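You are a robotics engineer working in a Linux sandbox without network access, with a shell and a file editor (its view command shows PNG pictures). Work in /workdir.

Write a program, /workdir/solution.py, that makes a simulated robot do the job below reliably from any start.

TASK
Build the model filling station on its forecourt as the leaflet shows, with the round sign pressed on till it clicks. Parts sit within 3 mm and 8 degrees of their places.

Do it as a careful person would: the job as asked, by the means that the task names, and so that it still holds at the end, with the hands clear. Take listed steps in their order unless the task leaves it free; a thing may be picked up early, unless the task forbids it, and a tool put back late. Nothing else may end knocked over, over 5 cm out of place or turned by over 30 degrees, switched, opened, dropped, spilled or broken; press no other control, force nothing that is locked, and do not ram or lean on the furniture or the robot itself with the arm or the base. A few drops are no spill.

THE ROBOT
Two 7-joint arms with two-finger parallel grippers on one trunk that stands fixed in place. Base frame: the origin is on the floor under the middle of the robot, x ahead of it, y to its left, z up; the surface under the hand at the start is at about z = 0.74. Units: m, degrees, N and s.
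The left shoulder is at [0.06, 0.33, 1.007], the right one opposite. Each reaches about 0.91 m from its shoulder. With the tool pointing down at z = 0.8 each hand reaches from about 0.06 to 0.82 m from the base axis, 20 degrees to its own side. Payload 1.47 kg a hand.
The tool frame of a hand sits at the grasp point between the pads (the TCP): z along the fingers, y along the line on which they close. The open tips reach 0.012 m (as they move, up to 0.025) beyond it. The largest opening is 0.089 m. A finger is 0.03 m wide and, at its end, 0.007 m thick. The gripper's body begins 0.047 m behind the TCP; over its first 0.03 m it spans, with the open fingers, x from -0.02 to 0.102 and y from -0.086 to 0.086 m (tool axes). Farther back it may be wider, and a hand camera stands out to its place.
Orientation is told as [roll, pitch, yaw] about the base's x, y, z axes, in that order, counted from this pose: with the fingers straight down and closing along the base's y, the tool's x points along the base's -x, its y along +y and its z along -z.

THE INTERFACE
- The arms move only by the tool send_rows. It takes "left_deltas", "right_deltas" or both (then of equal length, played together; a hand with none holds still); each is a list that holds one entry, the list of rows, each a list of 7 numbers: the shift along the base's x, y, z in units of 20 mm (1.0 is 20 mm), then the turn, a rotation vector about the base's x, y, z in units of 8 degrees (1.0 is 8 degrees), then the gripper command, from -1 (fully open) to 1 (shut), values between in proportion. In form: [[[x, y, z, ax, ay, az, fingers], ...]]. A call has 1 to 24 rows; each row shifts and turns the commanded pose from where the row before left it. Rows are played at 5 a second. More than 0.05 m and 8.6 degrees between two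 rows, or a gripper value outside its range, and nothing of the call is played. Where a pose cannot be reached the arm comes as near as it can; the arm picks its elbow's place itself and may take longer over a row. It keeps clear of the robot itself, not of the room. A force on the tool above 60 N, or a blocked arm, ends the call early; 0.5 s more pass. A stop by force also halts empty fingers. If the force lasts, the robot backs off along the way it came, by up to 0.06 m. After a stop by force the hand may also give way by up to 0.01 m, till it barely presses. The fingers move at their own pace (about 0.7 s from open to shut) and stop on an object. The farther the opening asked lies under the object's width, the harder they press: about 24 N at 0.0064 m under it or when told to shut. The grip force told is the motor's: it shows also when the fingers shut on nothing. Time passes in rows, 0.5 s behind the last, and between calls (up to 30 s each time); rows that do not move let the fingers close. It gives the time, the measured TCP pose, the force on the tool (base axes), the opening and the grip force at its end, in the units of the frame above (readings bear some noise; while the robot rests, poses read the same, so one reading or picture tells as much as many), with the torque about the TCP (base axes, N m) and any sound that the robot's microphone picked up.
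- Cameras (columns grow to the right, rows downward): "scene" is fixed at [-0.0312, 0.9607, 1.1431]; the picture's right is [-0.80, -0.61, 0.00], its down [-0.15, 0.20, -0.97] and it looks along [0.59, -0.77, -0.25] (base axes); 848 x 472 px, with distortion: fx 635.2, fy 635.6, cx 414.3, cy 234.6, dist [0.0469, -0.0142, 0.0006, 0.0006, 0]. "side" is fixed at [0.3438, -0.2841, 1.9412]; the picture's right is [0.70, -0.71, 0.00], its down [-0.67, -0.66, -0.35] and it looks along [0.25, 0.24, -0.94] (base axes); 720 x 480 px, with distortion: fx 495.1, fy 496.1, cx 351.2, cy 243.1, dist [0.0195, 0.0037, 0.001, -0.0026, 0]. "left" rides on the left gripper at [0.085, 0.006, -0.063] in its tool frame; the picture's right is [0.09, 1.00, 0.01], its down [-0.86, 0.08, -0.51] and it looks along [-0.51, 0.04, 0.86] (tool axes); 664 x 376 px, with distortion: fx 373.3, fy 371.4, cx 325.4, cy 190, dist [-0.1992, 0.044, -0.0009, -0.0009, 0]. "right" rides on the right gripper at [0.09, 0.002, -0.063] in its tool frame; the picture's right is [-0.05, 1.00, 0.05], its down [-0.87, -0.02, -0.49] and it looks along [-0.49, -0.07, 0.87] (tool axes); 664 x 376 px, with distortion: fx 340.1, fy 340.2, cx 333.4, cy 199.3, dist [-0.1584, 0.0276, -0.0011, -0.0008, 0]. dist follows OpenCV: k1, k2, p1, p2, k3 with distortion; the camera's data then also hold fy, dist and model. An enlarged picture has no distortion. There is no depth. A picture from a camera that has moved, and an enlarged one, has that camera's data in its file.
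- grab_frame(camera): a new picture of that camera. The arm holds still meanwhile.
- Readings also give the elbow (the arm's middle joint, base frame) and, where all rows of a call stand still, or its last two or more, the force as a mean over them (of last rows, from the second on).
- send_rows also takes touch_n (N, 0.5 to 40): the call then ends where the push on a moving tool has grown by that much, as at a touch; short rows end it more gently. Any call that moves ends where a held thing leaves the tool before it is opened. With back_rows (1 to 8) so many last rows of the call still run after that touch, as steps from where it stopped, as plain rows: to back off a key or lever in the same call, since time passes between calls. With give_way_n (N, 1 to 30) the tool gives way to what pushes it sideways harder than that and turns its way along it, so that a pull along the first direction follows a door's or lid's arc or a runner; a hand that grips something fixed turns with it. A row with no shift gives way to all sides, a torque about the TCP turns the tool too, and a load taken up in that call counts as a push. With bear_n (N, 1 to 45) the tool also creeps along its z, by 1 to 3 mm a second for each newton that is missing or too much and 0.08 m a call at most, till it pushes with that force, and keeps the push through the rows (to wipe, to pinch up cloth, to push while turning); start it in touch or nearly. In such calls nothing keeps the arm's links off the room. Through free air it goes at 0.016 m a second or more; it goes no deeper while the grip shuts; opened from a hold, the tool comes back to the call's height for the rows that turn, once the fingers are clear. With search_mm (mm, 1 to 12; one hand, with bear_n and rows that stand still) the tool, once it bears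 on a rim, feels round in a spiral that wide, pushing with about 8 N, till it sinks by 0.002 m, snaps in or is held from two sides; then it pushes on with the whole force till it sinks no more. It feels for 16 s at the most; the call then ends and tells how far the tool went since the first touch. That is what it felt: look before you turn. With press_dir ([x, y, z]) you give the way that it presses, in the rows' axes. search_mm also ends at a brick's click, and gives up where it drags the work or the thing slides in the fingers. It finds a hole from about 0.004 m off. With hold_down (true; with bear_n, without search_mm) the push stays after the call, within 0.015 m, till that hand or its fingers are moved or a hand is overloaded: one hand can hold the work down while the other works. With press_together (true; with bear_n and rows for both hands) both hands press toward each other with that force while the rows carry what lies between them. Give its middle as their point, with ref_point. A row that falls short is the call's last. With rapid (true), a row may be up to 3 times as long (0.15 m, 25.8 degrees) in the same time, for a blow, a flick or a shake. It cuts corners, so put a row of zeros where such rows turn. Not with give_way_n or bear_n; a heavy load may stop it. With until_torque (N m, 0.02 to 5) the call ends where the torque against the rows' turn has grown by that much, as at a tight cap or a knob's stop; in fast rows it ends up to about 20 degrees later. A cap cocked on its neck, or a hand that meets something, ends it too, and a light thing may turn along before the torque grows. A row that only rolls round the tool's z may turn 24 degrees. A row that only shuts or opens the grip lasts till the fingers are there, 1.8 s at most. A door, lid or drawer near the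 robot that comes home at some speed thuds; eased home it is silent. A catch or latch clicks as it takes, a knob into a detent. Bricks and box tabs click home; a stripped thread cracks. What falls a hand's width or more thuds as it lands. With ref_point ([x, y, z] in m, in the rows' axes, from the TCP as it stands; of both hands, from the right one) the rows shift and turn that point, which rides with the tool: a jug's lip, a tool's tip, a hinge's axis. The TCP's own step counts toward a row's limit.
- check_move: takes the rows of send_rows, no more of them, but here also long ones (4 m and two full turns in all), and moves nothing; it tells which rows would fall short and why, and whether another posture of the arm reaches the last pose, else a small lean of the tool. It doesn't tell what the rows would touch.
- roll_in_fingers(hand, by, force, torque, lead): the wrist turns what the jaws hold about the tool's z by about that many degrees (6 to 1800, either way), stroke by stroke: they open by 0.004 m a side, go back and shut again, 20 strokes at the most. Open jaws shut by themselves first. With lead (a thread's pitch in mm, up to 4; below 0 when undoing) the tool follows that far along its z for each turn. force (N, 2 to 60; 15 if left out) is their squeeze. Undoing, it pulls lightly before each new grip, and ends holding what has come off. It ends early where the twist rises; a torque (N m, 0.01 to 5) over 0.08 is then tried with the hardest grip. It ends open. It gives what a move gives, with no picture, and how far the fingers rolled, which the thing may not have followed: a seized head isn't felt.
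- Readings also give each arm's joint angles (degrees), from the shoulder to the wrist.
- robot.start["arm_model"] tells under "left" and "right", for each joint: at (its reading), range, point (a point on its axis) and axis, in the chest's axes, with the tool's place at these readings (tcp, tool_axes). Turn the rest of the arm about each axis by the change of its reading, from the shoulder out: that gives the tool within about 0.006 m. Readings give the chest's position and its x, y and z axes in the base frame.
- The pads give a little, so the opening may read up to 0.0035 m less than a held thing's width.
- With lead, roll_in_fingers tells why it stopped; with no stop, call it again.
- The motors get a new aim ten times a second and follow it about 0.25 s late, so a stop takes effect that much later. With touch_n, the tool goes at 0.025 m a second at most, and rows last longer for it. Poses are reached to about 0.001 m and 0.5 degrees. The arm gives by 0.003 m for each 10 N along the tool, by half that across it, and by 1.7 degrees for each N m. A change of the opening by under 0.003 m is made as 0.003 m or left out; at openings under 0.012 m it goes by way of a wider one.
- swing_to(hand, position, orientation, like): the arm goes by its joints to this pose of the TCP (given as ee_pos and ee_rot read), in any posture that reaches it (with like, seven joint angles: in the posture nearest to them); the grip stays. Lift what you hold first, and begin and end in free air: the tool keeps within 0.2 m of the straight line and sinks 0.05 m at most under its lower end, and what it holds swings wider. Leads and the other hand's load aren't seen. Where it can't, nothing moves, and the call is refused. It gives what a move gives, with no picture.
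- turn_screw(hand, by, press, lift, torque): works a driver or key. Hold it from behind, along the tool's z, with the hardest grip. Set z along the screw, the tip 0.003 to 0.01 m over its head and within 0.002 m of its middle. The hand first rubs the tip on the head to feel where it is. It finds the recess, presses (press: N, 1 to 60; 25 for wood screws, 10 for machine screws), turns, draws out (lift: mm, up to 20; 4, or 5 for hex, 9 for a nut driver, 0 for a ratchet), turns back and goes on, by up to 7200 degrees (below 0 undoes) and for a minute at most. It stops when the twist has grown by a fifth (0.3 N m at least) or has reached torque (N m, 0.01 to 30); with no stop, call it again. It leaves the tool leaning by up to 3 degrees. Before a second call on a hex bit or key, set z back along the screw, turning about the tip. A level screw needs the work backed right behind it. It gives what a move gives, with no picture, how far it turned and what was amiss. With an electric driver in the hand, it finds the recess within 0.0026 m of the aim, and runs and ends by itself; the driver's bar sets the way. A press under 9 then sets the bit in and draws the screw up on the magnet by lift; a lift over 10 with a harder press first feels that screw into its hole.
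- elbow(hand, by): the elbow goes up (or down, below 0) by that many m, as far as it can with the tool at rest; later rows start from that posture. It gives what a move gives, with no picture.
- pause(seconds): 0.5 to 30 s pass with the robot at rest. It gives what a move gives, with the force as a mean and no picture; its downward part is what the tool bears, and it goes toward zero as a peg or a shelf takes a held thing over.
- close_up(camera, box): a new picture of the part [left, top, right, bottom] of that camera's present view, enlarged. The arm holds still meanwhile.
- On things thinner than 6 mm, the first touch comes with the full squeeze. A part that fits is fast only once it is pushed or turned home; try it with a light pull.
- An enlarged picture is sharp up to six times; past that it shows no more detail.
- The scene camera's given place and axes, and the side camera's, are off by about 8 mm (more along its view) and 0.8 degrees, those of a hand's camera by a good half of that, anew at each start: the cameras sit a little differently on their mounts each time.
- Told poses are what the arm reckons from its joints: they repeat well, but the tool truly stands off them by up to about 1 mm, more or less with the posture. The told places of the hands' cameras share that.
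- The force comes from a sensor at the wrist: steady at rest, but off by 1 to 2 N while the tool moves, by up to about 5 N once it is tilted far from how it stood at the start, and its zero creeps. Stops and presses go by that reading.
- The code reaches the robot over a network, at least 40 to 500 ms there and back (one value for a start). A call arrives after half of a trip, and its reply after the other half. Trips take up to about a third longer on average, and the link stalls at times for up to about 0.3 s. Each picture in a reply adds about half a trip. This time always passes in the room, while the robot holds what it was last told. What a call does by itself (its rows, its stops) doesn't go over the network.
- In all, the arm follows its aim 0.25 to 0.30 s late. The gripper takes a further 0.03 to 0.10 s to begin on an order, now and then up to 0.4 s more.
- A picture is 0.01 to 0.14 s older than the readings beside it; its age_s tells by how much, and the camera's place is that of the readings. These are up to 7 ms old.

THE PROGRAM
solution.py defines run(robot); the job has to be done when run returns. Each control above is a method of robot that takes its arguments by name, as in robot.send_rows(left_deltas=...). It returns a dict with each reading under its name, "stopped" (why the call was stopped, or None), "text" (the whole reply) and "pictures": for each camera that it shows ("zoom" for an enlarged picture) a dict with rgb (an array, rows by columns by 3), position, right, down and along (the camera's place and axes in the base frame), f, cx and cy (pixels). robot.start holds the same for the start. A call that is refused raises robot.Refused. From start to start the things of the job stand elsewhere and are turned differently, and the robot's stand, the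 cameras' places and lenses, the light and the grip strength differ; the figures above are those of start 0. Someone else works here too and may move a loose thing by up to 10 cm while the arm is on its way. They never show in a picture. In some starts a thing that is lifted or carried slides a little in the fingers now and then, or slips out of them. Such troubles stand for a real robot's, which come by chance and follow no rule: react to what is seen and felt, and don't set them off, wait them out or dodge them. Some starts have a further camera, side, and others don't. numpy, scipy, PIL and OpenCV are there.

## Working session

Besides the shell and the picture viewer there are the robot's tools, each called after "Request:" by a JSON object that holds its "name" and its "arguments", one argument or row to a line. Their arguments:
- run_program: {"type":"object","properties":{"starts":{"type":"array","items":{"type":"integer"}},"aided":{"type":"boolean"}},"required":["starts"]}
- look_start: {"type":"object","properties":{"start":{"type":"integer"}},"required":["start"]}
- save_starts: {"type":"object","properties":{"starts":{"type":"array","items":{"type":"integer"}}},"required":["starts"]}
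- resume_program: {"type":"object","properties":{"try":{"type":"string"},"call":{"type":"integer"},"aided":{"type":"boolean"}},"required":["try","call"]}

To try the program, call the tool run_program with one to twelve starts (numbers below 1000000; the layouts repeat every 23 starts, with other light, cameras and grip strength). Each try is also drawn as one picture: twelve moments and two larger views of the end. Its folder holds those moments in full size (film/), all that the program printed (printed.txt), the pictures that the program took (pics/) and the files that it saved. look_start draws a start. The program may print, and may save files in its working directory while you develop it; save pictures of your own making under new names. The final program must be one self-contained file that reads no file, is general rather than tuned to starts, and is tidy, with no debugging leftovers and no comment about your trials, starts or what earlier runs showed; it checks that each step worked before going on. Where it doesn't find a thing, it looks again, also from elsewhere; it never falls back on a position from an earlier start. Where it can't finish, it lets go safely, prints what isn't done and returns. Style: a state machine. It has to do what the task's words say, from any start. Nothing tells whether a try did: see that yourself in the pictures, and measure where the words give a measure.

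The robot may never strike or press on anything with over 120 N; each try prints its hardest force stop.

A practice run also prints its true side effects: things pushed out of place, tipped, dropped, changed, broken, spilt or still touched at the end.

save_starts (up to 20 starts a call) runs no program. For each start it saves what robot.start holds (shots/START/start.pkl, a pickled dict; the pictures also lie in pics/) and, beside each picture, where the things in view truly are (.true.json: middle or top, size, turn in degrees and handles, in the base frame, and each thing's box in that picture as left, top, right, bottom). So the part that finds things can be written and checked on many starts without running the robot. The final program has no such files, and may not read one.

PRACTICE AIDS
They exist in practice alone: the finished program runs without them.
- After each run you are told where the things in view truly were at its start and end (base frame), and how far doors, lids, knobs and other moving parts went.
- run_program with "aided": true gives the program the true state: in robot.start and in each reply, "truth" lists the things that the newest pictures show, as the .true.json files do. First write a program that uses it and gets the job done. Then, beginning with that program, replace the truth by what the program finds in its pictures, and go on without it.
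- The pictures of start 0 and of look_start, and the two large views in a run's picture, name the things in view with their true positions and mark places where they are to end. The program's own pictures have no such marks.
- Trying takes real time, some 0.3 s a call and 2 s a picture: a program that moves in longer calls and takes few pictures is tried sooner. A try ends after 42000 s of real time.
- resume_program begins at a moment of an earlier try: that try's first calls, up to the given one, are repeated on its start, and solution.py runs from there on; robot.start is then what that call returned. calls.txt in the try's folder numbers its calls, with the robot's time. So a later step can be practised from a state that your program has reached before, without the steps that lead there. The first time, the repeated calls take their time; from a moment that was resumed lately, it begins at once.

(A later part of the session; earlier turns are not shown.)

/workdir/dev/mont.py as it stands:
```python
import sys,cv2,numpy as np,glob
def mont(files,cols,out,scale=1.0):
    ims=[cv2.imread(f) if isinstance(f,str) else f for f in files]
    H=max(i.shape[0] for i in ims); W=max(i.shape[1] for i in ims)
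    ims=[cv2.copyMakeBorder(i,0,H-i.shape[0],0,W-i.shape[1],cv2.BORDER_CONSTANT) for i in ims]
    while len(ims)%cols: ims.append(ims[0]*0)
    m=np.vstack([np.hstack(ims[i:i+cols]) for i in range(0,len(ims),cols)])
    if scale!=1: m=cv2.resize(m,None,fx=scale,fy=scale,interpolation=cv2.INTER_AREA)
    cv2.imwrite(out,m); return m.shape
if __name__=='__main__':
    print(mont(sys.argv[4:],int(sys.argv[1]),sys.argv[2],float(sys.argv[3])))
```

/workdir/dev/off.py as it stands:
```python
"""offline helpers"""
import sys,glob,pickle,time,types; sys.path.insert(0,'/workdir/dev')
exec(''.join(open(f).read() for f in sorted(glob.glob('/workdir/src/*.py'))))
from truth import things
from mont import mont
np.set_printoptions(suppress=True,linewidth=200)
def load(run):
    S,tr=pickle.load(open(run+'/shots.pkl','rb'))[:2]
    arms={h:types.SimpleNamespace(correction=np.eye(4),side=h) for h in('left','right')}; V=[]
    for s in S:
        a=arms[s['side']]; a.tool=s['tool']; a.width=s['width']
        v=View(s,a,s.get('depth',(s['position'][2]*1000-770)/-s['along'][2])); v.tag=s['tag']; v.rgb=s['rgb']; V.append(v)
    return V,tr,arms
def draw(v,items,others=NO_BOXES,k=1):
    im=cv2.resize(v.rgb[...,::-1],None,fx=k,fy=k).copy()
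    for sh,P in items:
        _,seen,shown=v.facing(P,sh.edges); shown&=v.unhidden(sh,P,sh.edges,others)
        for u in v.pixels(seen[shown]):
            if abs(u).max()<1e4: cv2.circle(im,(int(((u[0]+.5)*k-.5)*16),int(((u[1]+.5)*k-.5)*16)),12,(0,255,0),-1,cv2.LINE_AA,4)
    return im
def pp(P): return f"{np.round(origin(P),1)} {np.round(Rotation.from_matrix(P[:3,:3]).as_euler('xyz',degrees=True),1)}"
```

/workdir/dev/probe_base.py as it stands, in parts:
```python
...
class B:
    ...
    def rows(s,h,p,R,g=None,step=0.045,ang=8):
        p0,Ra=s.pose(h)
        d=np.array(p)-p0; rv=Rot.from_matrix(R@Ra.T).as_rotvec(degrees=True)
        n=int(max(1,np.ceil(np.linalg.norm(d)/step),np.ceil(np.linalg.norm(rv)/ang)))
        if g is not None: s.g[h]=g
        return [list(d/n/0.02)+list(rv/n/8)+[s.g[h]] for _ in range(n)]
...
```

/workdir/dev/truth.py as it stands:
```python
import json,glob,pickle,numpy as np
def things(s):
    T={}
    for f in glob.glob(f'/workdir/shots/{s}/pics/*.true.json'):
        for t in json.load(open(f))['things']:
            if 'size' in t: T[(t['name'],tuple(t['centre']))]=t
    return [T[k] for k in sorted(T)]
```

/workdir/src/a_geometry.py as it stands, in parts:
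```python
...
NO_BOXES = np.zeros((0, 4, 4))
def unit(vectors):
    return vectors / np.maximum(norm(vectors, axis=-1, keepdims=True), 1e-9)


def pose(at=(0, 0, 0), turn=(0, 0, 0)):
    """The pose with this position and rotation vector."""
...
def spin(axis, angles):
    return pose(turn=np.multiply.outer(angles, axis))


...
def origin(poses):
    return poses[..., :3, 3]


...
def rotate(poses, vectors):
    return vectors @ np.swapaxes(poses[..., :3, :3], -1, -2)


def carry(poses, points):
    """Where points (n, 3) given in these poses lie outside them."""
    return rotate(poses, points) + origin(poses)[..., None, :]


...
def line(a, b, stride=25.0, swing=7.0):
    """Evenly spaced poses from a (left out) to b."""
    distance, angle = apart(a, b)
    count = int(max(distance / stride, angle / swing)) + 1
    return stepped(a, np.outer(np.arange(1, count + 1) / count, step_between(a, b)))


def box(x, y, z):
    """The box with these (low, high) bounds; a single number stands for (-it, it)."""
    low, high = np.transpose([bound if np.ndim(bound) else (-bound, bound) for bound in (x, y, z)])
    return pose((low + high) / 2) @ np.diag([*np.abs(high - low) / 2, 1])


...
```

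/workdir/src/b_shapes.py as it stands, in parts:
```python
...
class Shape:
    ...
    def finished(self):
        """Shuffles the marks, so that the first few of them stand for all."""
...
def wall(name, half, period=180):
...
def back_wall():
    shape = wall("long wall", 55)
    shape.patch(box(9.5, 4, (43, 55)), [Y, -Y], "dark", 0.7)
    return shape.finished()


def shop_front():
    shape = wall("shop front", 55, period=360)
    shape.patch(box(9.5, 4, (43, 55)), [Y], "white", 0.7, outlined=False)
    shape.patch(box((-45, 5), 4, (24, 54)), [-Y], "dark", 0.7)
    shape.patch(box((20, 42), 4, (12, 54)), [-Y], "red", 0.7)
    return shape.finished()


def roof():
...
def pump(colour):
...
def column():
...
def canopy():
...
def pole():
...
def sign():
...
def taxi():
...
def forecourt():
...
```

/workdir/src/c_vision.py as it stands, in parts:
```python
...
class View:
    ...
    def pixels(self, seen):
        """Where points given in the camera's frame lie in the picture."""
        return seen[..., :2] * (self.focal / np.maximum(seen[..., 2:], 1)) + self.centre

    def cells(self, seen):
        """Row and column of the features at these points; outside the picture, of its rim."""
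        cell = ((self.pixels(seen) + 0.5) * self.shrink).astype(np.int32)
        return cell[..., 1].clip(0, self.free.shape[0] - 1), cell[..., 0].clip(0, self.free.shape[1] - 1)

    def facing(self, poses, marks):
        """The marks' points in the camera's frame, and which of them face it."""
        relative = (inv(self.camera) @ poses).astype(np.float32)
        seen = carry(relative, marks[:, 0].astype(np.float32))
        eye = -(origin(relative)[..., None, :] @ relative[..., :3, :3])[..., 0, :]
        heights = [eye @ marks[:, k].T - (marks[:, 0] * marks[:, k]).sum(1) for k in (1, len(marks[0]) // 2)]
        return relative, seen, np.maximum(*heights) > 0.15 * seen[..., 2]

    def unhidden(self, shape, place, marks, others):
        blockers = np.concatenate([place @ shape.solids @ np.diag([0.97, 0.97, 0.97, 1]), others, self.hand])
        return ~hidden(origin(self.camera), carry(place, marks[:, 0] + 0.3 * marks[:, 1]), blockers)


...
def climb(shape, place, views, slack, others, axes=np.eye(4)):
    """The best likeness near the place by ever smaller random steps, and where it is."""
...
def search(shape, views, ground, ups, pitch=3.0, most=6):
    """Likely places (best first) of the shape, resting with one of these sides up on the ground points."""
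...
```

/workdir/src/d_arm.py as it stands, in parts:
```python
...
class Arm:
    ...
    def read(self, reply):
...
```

View /workdir/tmp/m.png

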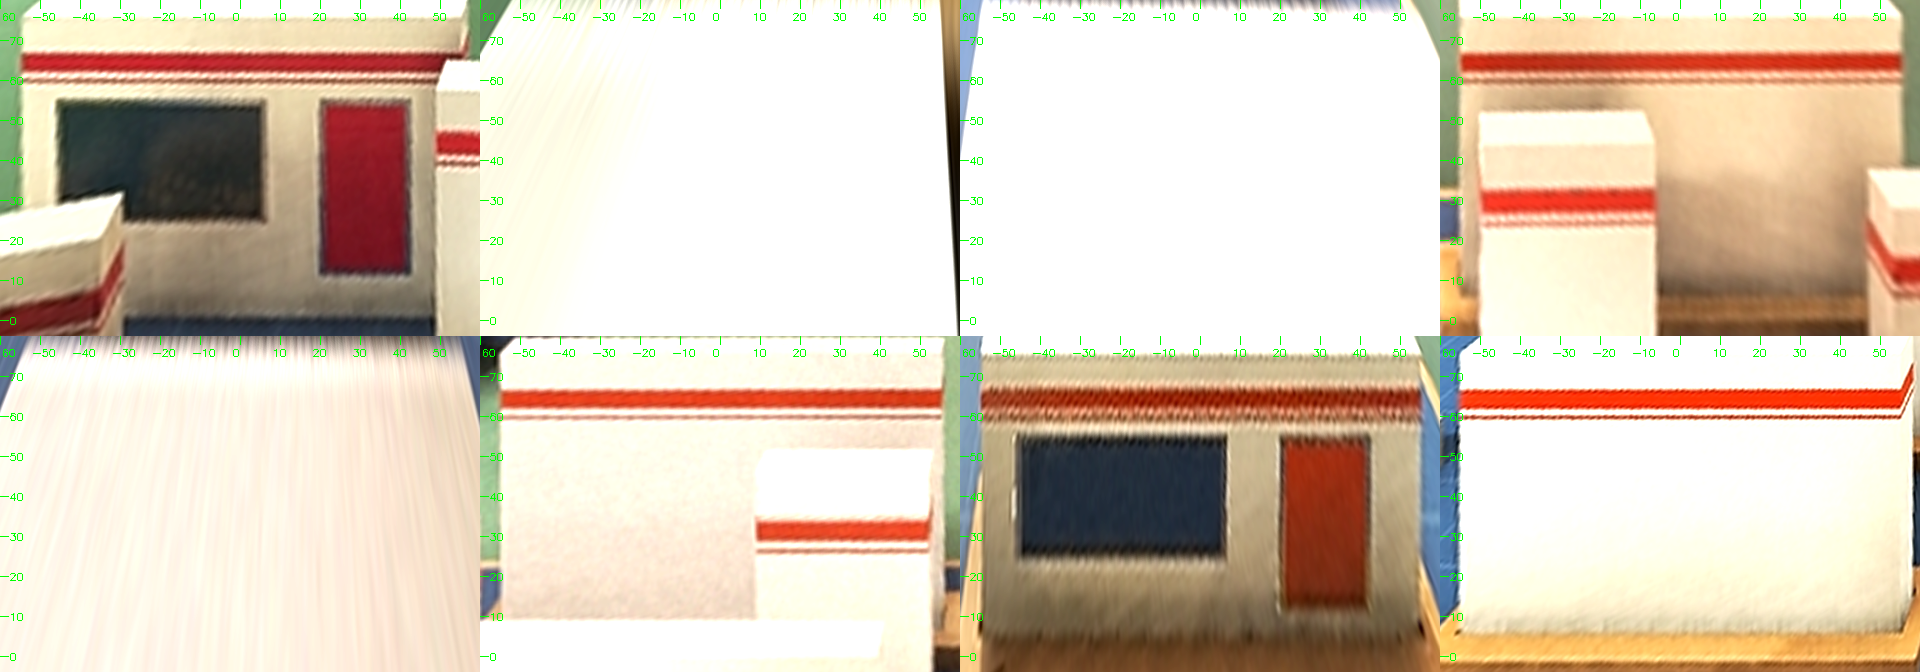

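```bash
cd /workdir && python3 - <<'E'
s=open('src/b_shapes.py').read()
s=s.replace('box((-45, 5), 4, (24, 54))','box((-46, 6.5), 4, (24.5, 55.3))').replace('box((20, 42), 4, (12, 54))','box((20, 42.5), 4, (11.3, 55.3))')
open('src/b_shapes.py','w').write(s)
E
cat >> dev/off.py <<'E'
def grid2(x,y,z,p): return np.stack(np.meshgrid(np.arange(*x,p),np.arange(*y,p),[z]),-1).reshape(-1,3).astype(float)
TN={'short wall':'short shop wall','long wall':'long shop wall','shop front':'shop front','roof':'shop roof','red pump':'red fuel pump','green pump':'green fuel pump','column':'canopy column','canopy':'station canopy','pole':'sign pole','sign':'round sign','taxi':'model taxi'}
def err(sh,P,tr):
    c=carry(P,sh.middle)[0]; T=[t for t in tr if t['name']==TN[sh.name]]
    if not T: return 'notruth'
    t=min(T,key=lambda t:norm(np.array(t['centre'])*1000-c)); yaw=np.degrees(np.arctan2(P[1,0],P[0,0])); per=360/len(sh.twins)
    if sh.name=='sign': per=180
    d=c-np.array(t['centre'])*1000; a=(yaw-t['yaw']+per/2)%per-per/2
    return ('ok ' if norm(d)<3.5 and abs(a)<5 else 'BAD')+f"{np.round(d,1)} {a:.0f} t{t['tilt']}"
E
cat > tmp/t5.py <<'E'
exec(open('/workdir/dev/off.py').read())
cal=pickle.load(open('tmp/cal2.pkl','rb'))
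K=[wall('short wall',17.6).finished(),back_wall(),shop_front(),roof(),pump('red'),pump('green'),column(),canopy(),pole(),sign(),taxi()]
for run in ['runs/019_start%s'%s for s in sys.argv[1:]]:
    V,tr,arms=load(run); F=cal[run][0]['left']
    for h,a in arms.items(): a.correction=cal[run][1][h]
    g=grid2((-520,520),(-330,210),-24,3); on=(abs(g[:,0])<352)&(abs(g[:,1]-30)<162); g[on,2]=-16; g=g[(abs(g[:,0])>150)|(abs(g[:,1])>95)]
    vs=[v for v in V if v.tag in('wide','over')]
    print(run)
    for sh in K:
        t0=time.time(); c=search(sh,vs,carry(F,g),[Z,Y] if sh.name=='sign' else [Z],3,6); t1=time.time()
        r=sorted([climb(sh,p,vs,[2,2,2,1.5,1.5,4],NO_BOXES) for p in c],key=lambda x:-x[0])
        print(f"{sh.name:11}{t1-t0:.1f} {time.time()-t1:.1f}",' | '.join(f"{s:.2f} {err(sh,P,tr)[:3]}" for s,P in r),err(sh,r[0][1],tr))
E
(python3 tmp/t5.py 0 2 13 > tmp/o1.txt &  python3 tmp/t5.py 10 19 9 > tmp/o2.txt; wait); cat tmp/o1.txt tmp/o2.txt
```

```text
runs/019_start0
short wall 2.6 1.0 0.58 BAD | 0.52 BAD | 0.50 BAD | 0.47 BAD | 0.46 BAD | 0.46 BAD BAD[-65.4  -7.4   0. ] -89 t0
long wall  11.3 1.0 0.74 ok  | 0.65 ok  | 0.48 BAD | 0.34 BAD | 0.33 BAD | 0.28 BAD ok [ 0.4  0.4 -0.3] -1 t0
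shop front 21.4 1.1 0.56 BAD | 0.54 BAD | 0.51 ok  | 0.51 ok  | 0.40 BAD | 0.40 BAD BAD[-104.5   -7.1   -0. ] -0 t0
roof       15.2 1.0 0.61 ok  | 0.57 ok  | 0.48 BAD | 0.14 BAD | 0.11 BAD | 0.10 BAD ok [ 0.3  0.5 -0.6] -0 t0
red pump   2.3 0.8 0.78 ok  | 0.57 BAD | 0.43 BAD | 0.40 BAD | 0.18 BAD | 0.15 BAD ok [0.6 0.1 0.6] 3 t0
green pump 2.3 0.8 0.56 ok  | 0.25 BAD | 0.25 BAD | 0.24 BAD | 0.15 BAD | 0.10 BAD ok [ 1.   0.1 -0.3] 2 t0
column     1.8 0.9 0.46 BAD | 0.46 BAD | 0.36 BAD | 0.30 BAD | 0.19 BAD | 0.17 BAD BAD[ 0.1 -0.1  4.6] -2 t0
canopy     16.7 1.0 0.82 ok  | 0.59 BAD | 0.56 BAD | 0.55 BAD | 0.50 BAD | 0.50 BAD ok [-0.9  1.5 -0.6] 1 t0
pole       1.6 0.6 0.24 BAD | 0.18 BAD | 0.18 BAD | 0.18 BAD | 0.17 BAD | 0.12 BAD BAD[-1.8  1.5  0.4] -81 t0
sign       10.7 0.9 0.36 ok  | 0.32 ok  | 0.23 BAD | 0.20 BAD | 0.07 BAD | 0.05 BAD ok [-0.1  0.2  0.2] -5 t93
taxi       1.8 0.8 0.53 ok  | 0.53 ok  | 0.52 ok  | 0.41 BAD | 0.30 BAD | 0.25 BAD ok [-1.2  0.   2.7] -0 t0
runs/019_start2
short wall 2.5 0.9 0.52 BAD | 0.48 BAD | 0.47 BAD | 0.47 BAD | 0.44 BAD | 0.42 BAD BAD[-52.    4.6   0.7] -89 t0
long wall  10.6 1.0 0.62 ok  | 0.44 BAD | 0.41 BAD | 0.39 BAD | 0.31 BAD | 0.26 BAD ok [-0.1 -0.2  0.8] 0 t0
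shop front 20.7 1.1 0.60 ok  | 0.59 ok  | 0.48 BAD | 0.42 BAD | 0.41 BAD | 0.37 BAD ok [-0.8  1.1  0.2] 1 t0
roof       16.4 1.0 0.64 ok  | 0.60 ok  | 0.13 BAD | 0.12 BAD | 0.11 BAD | 0.10 BAD ok [-0.3  0.6  0.5] 1 t0
red pump   2.1 0.8 0.40 BAD | 0.27 BAD | 0.25 BAD | 0.25 BAD | 0.18 BAD | 0.17 BAD BAD[-1.2  1.5  1.4] 10 t0
green pump 2.3 0.9 0.31 ok  | 0.15 BAD | 0.14 BAD | 0.12 BAD | 0.12 BAD | 0.11 BAD ok [-0.4  0.3  0.4] -2 t0
column     1.8 1.0 0.59 BAD | 0.53 BAD | 0.41 BAD | 0.39 BAD | 0.37 BAD | 0.19 BAD BAD[0.2 0.8 5.3] 4 t0
canopy     17.1 1.0 0.82 ok  | 0.77 BAD | 0.48 BAD | 0.47 BAD | 0.47 BAD | 0.40 BAD ok [1.  0.9 0.8] 0 t5
pole       2.2 0.7 0.39 BAD | 0.31 BAD | 0.29 BAD | 0.25 BAD | 0.22 BAD | 0.18 BAD BAD[-0.6  3.1  2.4] -0 t0
sign       11.5 1.0 0.35 BAD | 0.31 ok  | 0.27 BAD | 0.14 BAD | 0.14 BAD | 0.12 BAD BAD[-0.8  0.1  0.4] -7 t93
taxi       1.9 0.9 0.27 ok  | 0.23 BAD | 0.23 ok  | 0.22 BAD | 0.20 BAD | 0.10 BAD ok [ 0.  -0.6  2.1] -1 t0
runs/019_start13
short wall 2.5 1.0 0.70 BAD | 0.57 BAD | 0.52 BAD | 0.49 BAD | 0.49 BAD | 0.49 BAD BAD[0.5 0.1 0.9] 90 t0
long wall  11.6 1.1 0.66 ok  | 0.66 ok  | 0.45 BAD | 0.43 BAD | 0.35 BAD | 0.31 BAD ok [-0.1 -0.7  0.5] 0 t0
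shop front 20.2 1.0 0.56 BAD | 0.51 BAD | 0.46 ok  | 0.46 BAD | 0.41 BAD | 0.41 BAD BAD[-88.1 -23.7   0.5] 180 t0
roof       14.5 1.2 0.11 BAD | 0.11 BAD | 0.09 BAD | 0.09 BAD | 0.09 BAD | 0.08 BAD BAD[  80.8 -359.    -3. ] -9 t0
red pump   2.3 0.9 0.62 ok  | 0.51 BAD | 0.30 BAD | 0.30 BAD | 0.16 BAD | 0.15 BAD ok [0.4 0.2 0.6] -1 t0
green pump 2.4 0.9 0.42 ok  | 0.23 BAD | 0.21 BAD | 0.15 BAD | 0.11 BAD | 0.09 BAD ok [ 0.2  0.7 -0. ] 2 t0
column     1.7 0.9 0.47 BAD | 0.40 BAD | 0.39 BAD | 0.36 BAD | 0.30 BAD | 0.28 BAD BAD[0.4 1.  4.8] 9 t0
canopy     15.4 1.2 0.61 BAD | 0.50 BAD | 0.43 BAD | 0.42 BAD | 0.41 BAD | 0.41 BAD BAD[ 7.7 -9.1 -0. ] -0 t0
pole       2.0 0.6 0.18 BAD | 0.17 BAD | 0.12 BAD | 0.12 BAD | 0.12 BAD | 0.08 BAD BAD[-452.5  525.9   -6.6] 26 t0
sign       10.4 1.3 0.37 ok  | 0.34 ok  | 0.26 BAD | 0.24 BAD | 0.14 BAD | 0.08 BAD ok [-0.4  0.5  1.8] -2 t93
taxi       1.9 0.8 0.78 ok  | 0.77 ok  | 0.63 BAD | 0.55 BAD | 0.54 BAD | 0.30 BAD ok [ 0.1 -0.1  0.8] -1 t0
runs/019_start10
short wall 2.4 0.9 0.57 BAD | 0.56 BAD | 0.54 BAD | 0.52 BAD | 0.51 BAD | 0.47 BAD BAD[-0.5 -1.3  0.2] 90 t0
long wall  11.5 0.9 0.63 BAD | 0.60 BAD | 0.58 ok  | 0.41 BAD | 0.41 BAD | 0.28 BAD BAD[-104.1   -3.7    0.3] -0 t0
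shop front 21.4 1.1 0.83 ok  | 0.56 BAD | 0.52 BAD | 0.50 BAD | 0.49 BAD | 0.46 BAD ok [ 0.6 -0.8  0.3] -0 t0
roof       15.6 1.2 0.74 ok  | 0.73 ok  | 0.69 ok  | 0.69 ok  | 0.25 BAD | 0.21 BAD ok [ 0.3 -0.6 -0.3] 0 t0
red pump   2.3 0.8 0.70 ok  | 0.35 BAD | 0.34 BAD | 0.19 BAD | 0.17 BAD | 0.16 BAD ok [-0.2 -1.7  0.9] -2 t0
green pump 2.2 0.8 0.55 ok  | 0.27 BAD | 0.22 BAD | 0.14 BAD | 0.11 BAD | 0.10 BAD ok [-1.1  0.1 -0.1] 0 t0
column     1.8 0.8 0.55 BAD | 0.37 BAD | 0.33 BAD | 0.29 BAD | 0.22 BAD | 0.19 BAD BAD[-0.7 -1.5  3.6] -2 t0
canopy     16.9 0.9 0.94 ok  | 0.78 ok  | 0.71 BAD | 0.61 BAD | 0.58 BAD | 0.54 BAD ok [-0.5 -1.3 -0.5] -0 t0
pole       1.7 0.7 0.37 ok  | 0.32 BAD | 0.25 BAD | 0.23 BAD | 0.20 BAD | 0.20 BAD ok [-0.4 -1.   3.1] -2 t0
sign       10.6 0.9 0.21 ok  | 0.12 BAD | 0.10 BAD | 0.10 BAD | 0.07 BAD | 0.07 BAD ok [-0.6 -0.9 -1. ] 0 t0
taxi       1.7 0.8 0.38 ok  | 0.33 BAD | 0.33 BAD | 0.28 BAD | 0.15 BAD | 0.12 BAD ok [ 0.4 -1.5  1. ] 4 t0
runs/019_start19
short wall 2.4 0.8 0.65 BAD | 0.63 BAD | 0.62 BAD | 0.58 BAD | 0.56 BAD | 0.51 BAD BAD[-0.1 -1.5  0.4] -90 t0
long wall  10.7 1.1 0.75 ok  | 0.71 ok  | 0.66 BAD | 0.63 BAD | 0.52 BAD | 0.46 BAD ok [-1.3  0.1  0.3] -0 t0
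shop front 20.9 1.5 0.82 ok  | 0.70 ok  | 0.59 BAD | 0.58 BAD | 0.51 BAD | 0.51 BAD ok [ 1.2 -0.7  1. ] -0 t0
roof       16.2 1.0 0.40 ok  | 0.18 BAD | 0.15 BAD | 0.11 BAD | 0.10 BAD | 0.09 BAD ok [ 1.4 -0.3 -0.4] 2 t0
red pump   2.1 0.8 0.64 ok  | 0.46 BAD | 0.36 BAD | 0.26 BAD | 0.16 BAD | 0.13 BAD ok [0.6 1.  0.1] 4 t0
green pump 2.1 0.8 0.24 BAD | 0.21 BAD | 0.19 BAD | 0.12 BAD | 0.09 BAD | 0.08 BAD BAD[ 0.9  1.7 -0.4] 6 t0
column     1.7 1.0 0.46 BAD | 0.46 BAD | 0.39 BAD | 0.31 BAD | 0.20 BAD | 0.20 BAD BAD[0.8 1.5 4.4] 4 t0
canopy     17.7 1.0 0.72 ok  | 0.70 BAD | 0.58 BAD | 0.52 BAD | 0.46 BAD | 0.45 BAD ok [0.7 0.1 1.3] 0 t0
pole       2.3 1.1 0.45 BAD | 0.30 BAD | 0.27 BAD | 0.26 BAD | 0.14 BAD | 0.10 BAD BAD[-1.6  1.3  7.3] 10 t0
sign       11.1 1.1 0.11 BAD | 0.10 BAD | 0.09 BAD | 0.09 BAD | 0.09 BAD | 0.02 BAD BAD[ 3.3 10.  -0.2] 28 t93
taxi       1.8 0.9 0.36 BAD | 0.36 BAD | 0.33 BAD | 0.30 BAD | 0.29 BAD | 0.26 BAD BAD[3.1 2.1 0.6] 1 t0
runs/019_start9
short wall 2.8 1.6 0.52 BAD | 0.51 BAD | 0.50 BAD | 0.49 BAD | 0.45 BAD | 0.45 BAD BAD[ 27.1 -32.1   2.8] -86 t0
long wall  11.4 1.7 0.63 ok  | 0.49 BAD | 0.37 BAD | 0.35 BAD | 0.32 BAD | 0.29 BAD ok [-1.1  0.1  3.3] -1 t0
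shop front 18.8 1.7 0.62 BAD | 0.61 BAD | 0.54 BAD | 0.51 BAD | 0.45 BAD | 0.38 BAD BAD[-1.6 -0.8  3.1] -1 t0
roof       14.3 1.1 0.50 ok  | 0.49 ok  | 0.46 ok  | 0.46 ok  | 0.45 ok  | 0.31 BAD ok [ 0.9 -1.2  1.4] 0 t0
red pump   2.3 0.9 0.53 ok  | 0.30 BAD | 0.27 BAD | 0.16 BAD | 0.16 BAD | 0.15 BAD ok [0.1 0.7 1.5] -4 t0
green pump 2.3 0.8 0.42 BAD | 0.26 BAD | 0.18 BAD | 0.18 BAD | 0.12 BAD | 0.11 BAD BAD[0.5 0.5 0.3] 7 t0
column     2.2 1.4 0.55 BAD | 0.53 BAD | 0.49 BAD | 0.36 BAD | 0.32 BAD | 0.17 BAD BAD[-0.4 -0.3  5.3] 2 t0
canopy     15.3 0.9 0.46 BAD | 0.45 BAD | 0.40 BAD | 0.39 BAD | 0.38 BAD | 0.38 BAD BAD[  75.9 -103.4   -9.6] -9 t0
pole       2.8 1.1 0.36 BAD | 0.28 BAD | 0.27 BAD | 0.25 BAD | 0.02 BAD | 0.00 BAD BAD[-1.3 -0.4 -1.7] 11 t0
sign       9.3 1.0 0.27 BAD | 0.25 ok  | 0.14 BAD | 0.05 BAD | 0.04 BAD | 0.03 BAD BAD[-0.2  1.2  0.7] -6 t90
taxi       1.6 0.8 0.17 ok  | 0.15 ok  | 0.12 BAD | 0.11 BAD | 0.11 BAD | 0.09 BAD ok [-0.6 -1.   2.9] 0 t0
```

```bash
cd /workdir && cat > tmp/t6.py <<'E'
exec(open('/workdir/dev/off.py').read())
cal=pickle.load(open('tmp/cal2.pkl','rb'))
K=[wall('short wall',17.6).finished(),back_wall(),shop_front(),roof(),pump('red'),pump('green'),column(),canopy(),pole(),sign(),taxi()]
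FC=forecourt(); ALL={}
for run in sorted(cal):
    V,tr,arms=load(run); F=cal[run][0]['left']
    for h,a in arms.items(): a.correction=cal[run][1][h]
    vs=[v for v in V if v.tag in('wide','over','cal')]; items=[(FC,F)]
    for sh in K:
        for t in tr:
            if t['name']!=TN[sh.name]: continue
            yaw=t['yaw']+(90 if sh.name=='short wall' else 0)
            R=spin(Z,yaw)@(spin(X,t['tilt']) if t['tilt']>45 else np.eye(4))
            opts=[pose(np.array(t['centre'])*1000)@r@pose(-sh.middle) for r in ([R,spin(Z,180)@R] if t['tilt']>45 else [R])]
            sl=[.7,.7,.3,.3,.3,1] if t['tilt']==0 else [.7,.7,1,3,3,1]
            s,P=max([climb(sh,P,vs,sl,NO_BOXES) for P in opts],key=lambda x:x[0]); items.append((sh,P))
    ALL[run]=[(sh.name,P) for sh,P in items]
pickle.dump(ALL,open('tmp/true.pkl','wb'))
E
python3 tmp/t6.py
cat > tmp/t7.py <<'E'
exec(open('/workdir/dev/off.py').read())
cal=pickle.load(open('tmp/cal2.pkl','rb')); ALL=pickle.load(open('tmp/true.pkl','rb'))
K={s.name:s for s in [wall('short wall',17.6).finished(),back_wall(),shop_front(),roof(),pump('red'),pump('green'),column(),canopy(),pole(),sign(),taxi(),forecourt()]}
D={}
for run in sorted(cal):
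    V,tr,arms=load(run); items=[(K[n],P) for n,P in ALL[run]]
    for h,a in arms.items():
        a.correction=cal[run][1][h]; rows=[]
        def samp(v,sh,P,oth):
            _,seen,shown=v.facing(P,sh.spots); shown&=v.free[v.cells(seen)]>0; shown&=v.unhidden(sh,P,sh.spots,oth)
            u=v.pixels(seen[shown]).round().astype(int); return v.rgb[u[:,1],u[:,0]].astype('f4'),sh.channels[shown],rotate(P,sh.spots[shown,1])[:,2]
        for v in V:
            if v.arm is a and v.tag in('over','cal'):
                c,ch,up=samp(v,FC:=K['forecourt'],items[0][1],NO_BOXES); rows.append(np.median(c[(ch==0)&(up>.5)],0))
        print(run[9:],h,*[r.astype(int) for r in rows]); g=rows[0].mean()/rows[0]
        for v in V:
            if v.arm is a and v.tag in('wide','over'):
                for i,(sh,P) in enumerate(items):
                    oth=np.concatenate([p@s.solids for j,(s,p) in enumerate(items) if j!=i])
                    c,ch,up=samp(v,sh,P,oth)
                    if len(c):
                        hsv=cv2.cvtColor(np.clip(c*g/255,0,2).astype('f4')[None],cv2.COLOR_RGB2HSV)[0]
                        for k in set(ch): D.setdefault((list(COLOURS)[k],sh.name),[]).append(hsv[ch==k])
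for k in sorted(D):
    a=np.concatenate(D[k]); m=COLOURS[k[0]][0]; a[:,0]=(a[:,0]-m+180)%360-180+m; q=np.percentile(a,[8,25,50,75,92],axis=0).T
    print(f'{k[0]:7}{k[1]:11}',len(a),q[0].round().astype(int),q[1].round(2),q[2].round(2))
E
python3 tmp/t7.py
```

```text
start0 left [205 187 171] [210 192 177] [203 185 170] [180 159 137] [219 200 183]
start0 right [195 182 168] [206 192 177] [212 197 181] [189 168 147] [194 182 166]
start10 left [206 197 179] [191 183 167] [201 193 175] [184 170 142] [207 200 182]
start10 right [233 219 199] [210 197 179] [221 208 188] [186 169 142] [207 195 176]
start13 left [174 167 145] [196 192 175] [205 201 183] [151 143 118] [206 203 186]
start13 right [254 247 219] [254 240 213] [240 224 199] [250 231 197] [249 233 203]
start19 left [194 182 170] [188 174 163] [202 188 176] [202 190 177] [203 187 175]
start19 right [166 154 142] [169 157 144] [185 172 159] [174 161 150] [190 176 163]
start2 left [203 182 168] [187 168 155] [216 193 177] [167 147 128] [193 176 163]
start2 right [235 208 189] [232 206 186] [222 197 177] [201 178 156] [234 207 186]
start9 left [178 169 167] [189 181 178] [180 171 167] [174 166 163] [184 176 172]
start9 right [183 171 169] [199 188 185] [204 192 189] [198 186 184] [192 180 177]
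dark   long wall   122 [-155 -148 -105   28   90] [0.05 0.1  0.22 0.36 0.45] [0.1  0.15 0.22 0.36 0.57]
dark   pole        392 [-140 -122   12   32   75] [0.04 0.08 0.15 0.27 0.41] [0.19 0.24 0.28 0.35 0.44]
dark   shop front  273 [-160 -151 -143   46  158] [0.06 0.14 0.24 0.36 0.48] [0.12 0.16 0.23 0.34 0.5 ]
dark   taxi        326 [-60   6  30  41  49] [0.08 0.16 0.45 0.78 1.  ] [0.1  0.14 0.2  0.27 0.48]
grass  forecourt   904 [76 78 81 82 84] [0.49 0.51 0.54 0.57 0.61] [0.49 0.55 0.59 0.64 0.71]
green  green pump  600 [115 134 146 156 172] [0.33 0.46 0.55 0.62 0.7 ] [0.15 0.21 0.29 0.4  0.55]
grey   forecourt   778 [-94 -32   0  15  29] [0.01 0.02 0.03 0.05 0.07] [0.39 0.44 0.48 0.52 0.59]
grey   roof        840 [ 6 19 28 36 42] [0.07 0.09 0.11 0.13 0.16] [0.35 0.41 0.47 0.54 0.61]
red    canopy      147 [312 358 369 373 382] [0.08 0.22 0.36 0.55 0.76] [0.29 0.37 0.45 0.58 0.7 ]
red    column      476 [346 351 361 368 374] [0.29 0.48 0.67 0.77 0.83] [0.33 0.42 0.52 0.6  0.76]
red    long wall   132 [354 359 365 370 375] [0.12 0.46 0.67 0.77 0.84] [0.32 0.41 0.51 0.58 0.76]
red    red pump    588 [340 347 356 365 372] [0.45 0.62 0.73 0.82 0.9 ] [0.2  0.31 0.42 0.57 0.73]
red    roof        803 [332 348 355 362 371] [0.16 0.39 0.55 0.68 0.8 ] [0.31 0.5  0.6  0.67 0.79]
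red    shop front  305 [348 357 363 370 377] [0.2  0.39 0.66 0.8  0.87] [0.31 0.4  0.48 0.59 0.72]
red    short wall  331 [354 358 365 371 378] [0.2  0.36 0.57 0.75 0.83] [0.32 0.39 0.5  0.59 0.69]
red    sign        608 [358 370 377 385 396] [0.17 0.38 0.56 0.7  0.82] [0.38 0.58 0.71 0.79 0.87]
white  canopy      1079 [-164 -156 -143 -128   40] [0.02 0.03 0.06 0.08 0.14] [0.47 0.79 0.89 0.96 1.05]
white  column      1345 [-148 -111   10   37   73] [0.01 0.03 0.08 0.18 0.7 ] [0.44 0.59 0.69 0.8  0.93]
white  forecourt   886 [-154 -107   24   46  128] [0.01 0.01 0.03 0.08 0.16] [0.21 0.3  0.49 0.74 0.84]
white  green pump  192 [-161 -135   30   90  151] [0.02 0.03 0.05 0.09 0.18] [0.35 0.5  0.64 0.8  0.93]
white  long wall   820 [-151 -131   21   36   69] [0.01 0.03 0.06 0.13 0.22] [0.4  0.56 0.68 0.81 0.94]
white  red pump    199 [-156  -46   -5   24   41] [0.02 0.05 0.08 0.12 0.24] [0.45 0.54 0.67 0.83 0.93]
white  roof        269 [-153 -138  -13   29   43] [0.02 0.03 0.06 0.11 0.21] [0.21 0.35 0.61 0.76 0.9 ]
white  shop front  972 [-155 -111   31   44   85] [0.01 0.03 0.08 0.15 0.24] [0.38 0.56 0.71 0.83 0.93]
white  short wall  1878 [-148 -110   21   36   55] [0.02 0.04 0.08 0.14 0.22] [0.36 0.51 0.65 0.79 0.92]
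white  sign        378 [-158 -131  -79   -5   28] [0.03 0.04 0.07 0.12 0.16] [0.59 0.81 0.9  0.97 1.08]
yellow sign        415 [33 40 46 53 61] [0.36 0.5  0.65 0.8  0.95] [0.29 0.42 0.63 0.8  0.92]
yellow taxi        878 [34 50 54 59 73] [0.13 0.33 0.5  0.68 0.89] [0.37 0.7  0.82 0.9  0.97]
```

```bash
cd /workdir && cat > tmp/t8.py <<'E'
exec(open('/workdir/dev/off.py').read())
cal=pickle.load(open('tmp/cal2.pkl','rb')); ALL=pickle.load(open('tmp/true.pkl','rb'))
K={s.name:s for s in [wall('short wall',17.6).finished(),back_wall(),shop_front(),roof(),pump('red'),pump('green'),column(),canopy(),pole(),sign(),taxi(),forecourt()]}
ims=[]
for name in sys.argv[1:]:
  for run in sorted(cal):
    V,tr,arms=load(run)
    for h,a in arms.items(): a.correction=cal[run][1][h]
    sh=K[name]; P=[P for n,P in ALL[run] if n==name][0]; best=None
    for v in V:
        seen=carry(inv(v.camera)@P,sh.corners); u=v.pixels(seen)
        if (u>0).all() and (u<v.size).all():
            a=cv2.contourArea(cv2.convexHull(u.astype('f4')))
            if best is None or a>best[0]: best=(a,v,u)
    if best is None: continue
    _,v,u=best; c=(u.min(0)+u.max(0))/2; k=290/np.ptp(u,axis=0).max(); im=draw(v,[(sh,P)],k=k)
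    ims.append(cv2.getRectSubPix(im,(310,310),tuple(c*k)))
mont(ims,6,'tmp/m.png')
E
python3 tmp/t8.py column pole sign taxi
```

```text
(no output)
```

View /workdir/tmp/m.png

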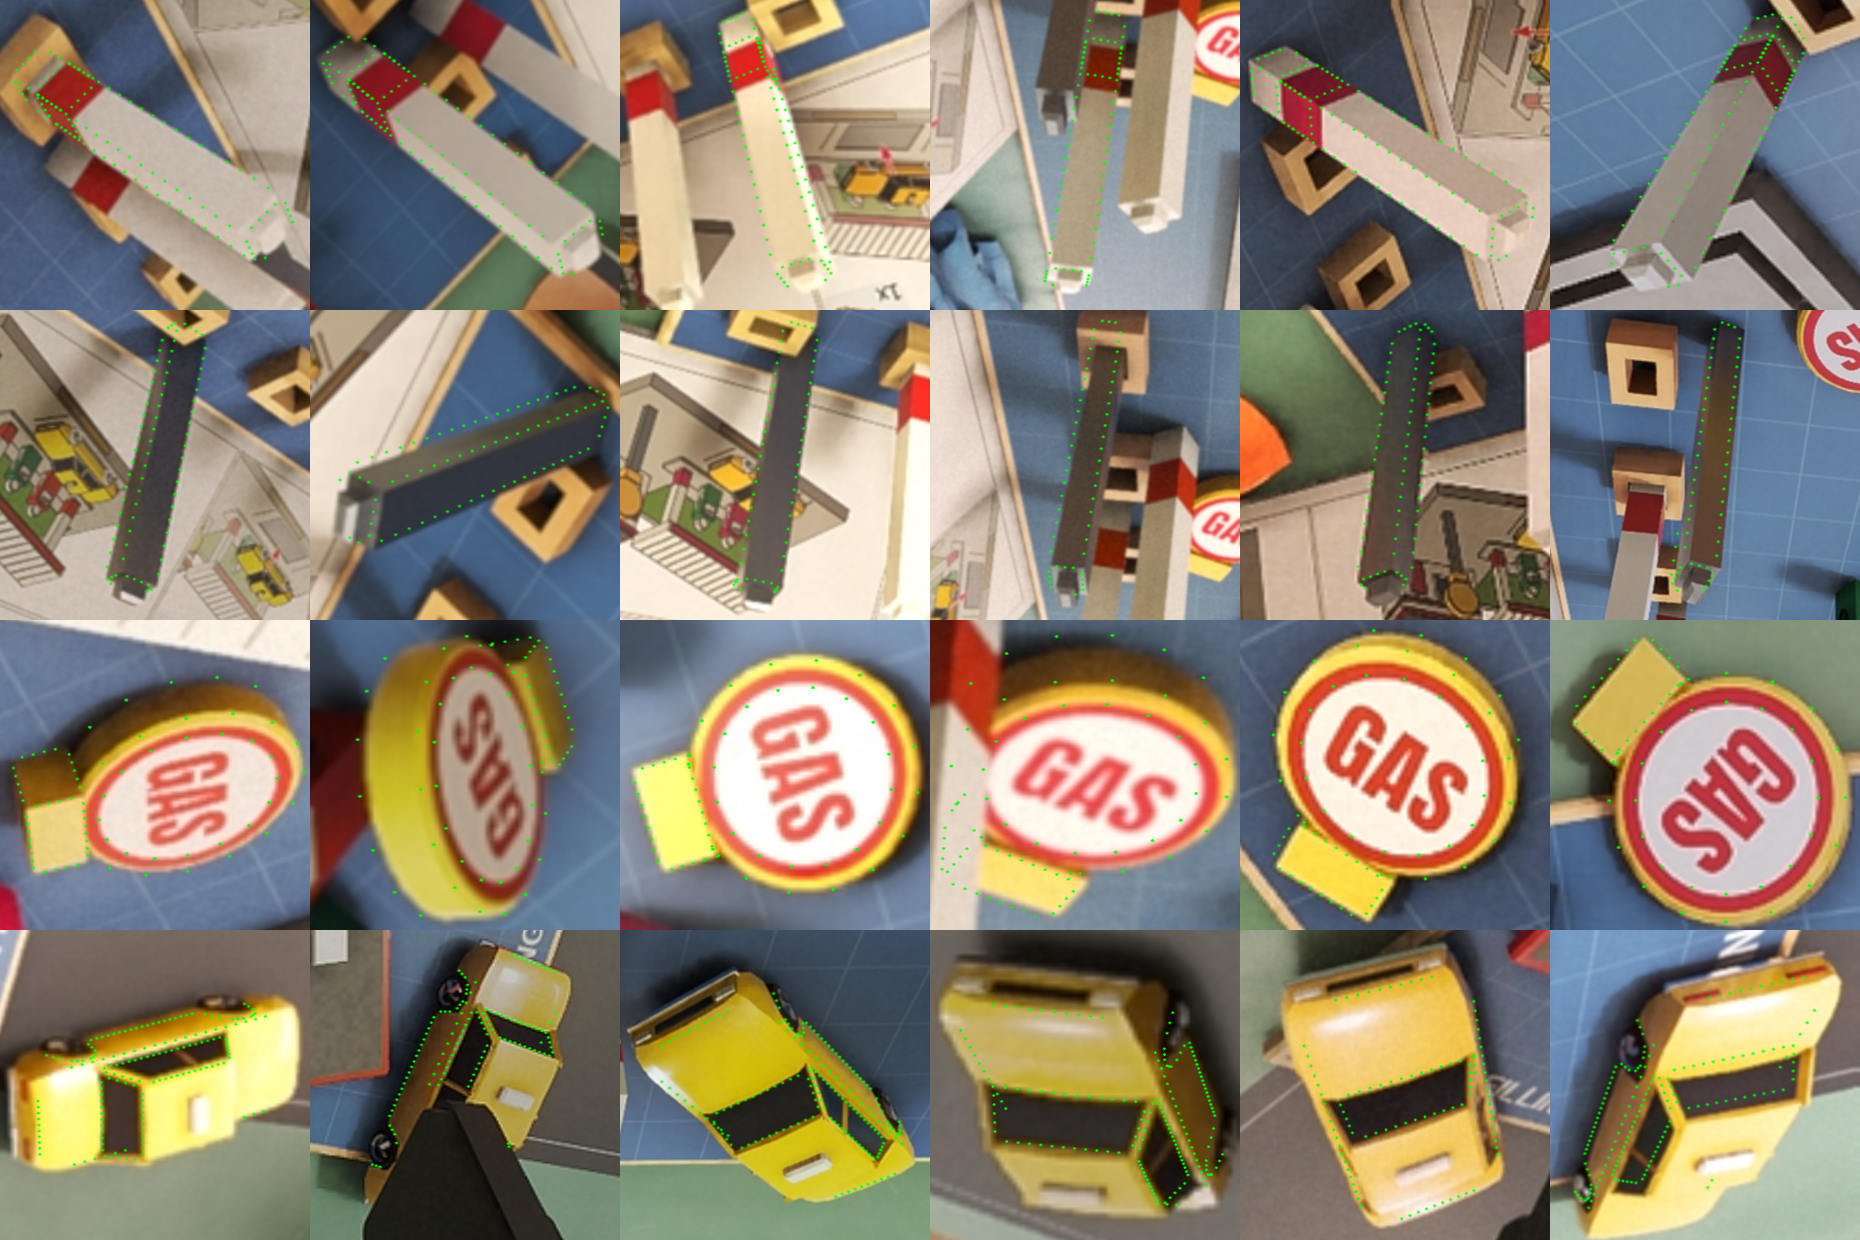

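```bash
cd /workdir && cat > tmp/t9.py <<'E'
exec(open('/workdir/dev/off.py').read())
cal=pickle.load(open('tmp/cal2.pkl','rb')); ALL=pickle.load(open('tmp/true.pkl','rb')); ims=[]
for name,half,H in (('column',6,106),('red pump',7,66),('green pump',7,66)):
  for run in sorted(cal)[:5]:
    V,tr,arms=load(run); F=cal[run][0]['left']
    for h,a in arms.items(): a.correction=cal[run][1][h]
    for P in [P for n,P in ALL[run] if n==name][:1]:
      P=pose([*origin(P)[:2],F[2,3]-16],Z*np.degrees(np.arctan2(P[1,0],P[0,0]))); best=[]
      for v in V:
        for T in spin(Z,np.arange(0,360,90 if name=='column' else 180)):
          e=carry(inv(P@T),origin(v.camera)[None])[0]-[0,0,30]; u=v.pixels(carry(inv(v.camera)@P,np.array([[0,0,0],[0,0,H]])))
          if (u>0).all() and (u<v.size).all(): best.append((-unit(e)[1]*v.focal/norm(e),v,P@T))
      _,v,Q=max(best,key=lambda x:x[0]); k=6
      x,z=np.meshgrid(np.arange(-20,20,1/k),np.arange(H,-4,-1/k)); pts=np.stack([x,-half+0*x,z],-1)
      u=v.pixels(carry(inv(v.camera)@Q,pts.reshape(-1,3))).reshape(*x.shape,2).astype('f4')
      im=cv2.remap(v.rgb[...,::-1].copy(),u,None,cv2.INTER_CUBIC)
      for j in range(0,H,2): cv2.line(im,(0,k*(H-j)),(10 if j%10 else 60,k*(H-j)),(0,255,0))
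      for j in range(0,H,10): cv2.putText(im,str(j),(9,k*(H-j)-2),0,.4,(0,255,0))
      ims.append(im)
mont(ims[:8],8,'tmp/m.png')
E
python3 tmp/t9.py
```

```text
(no output)
```

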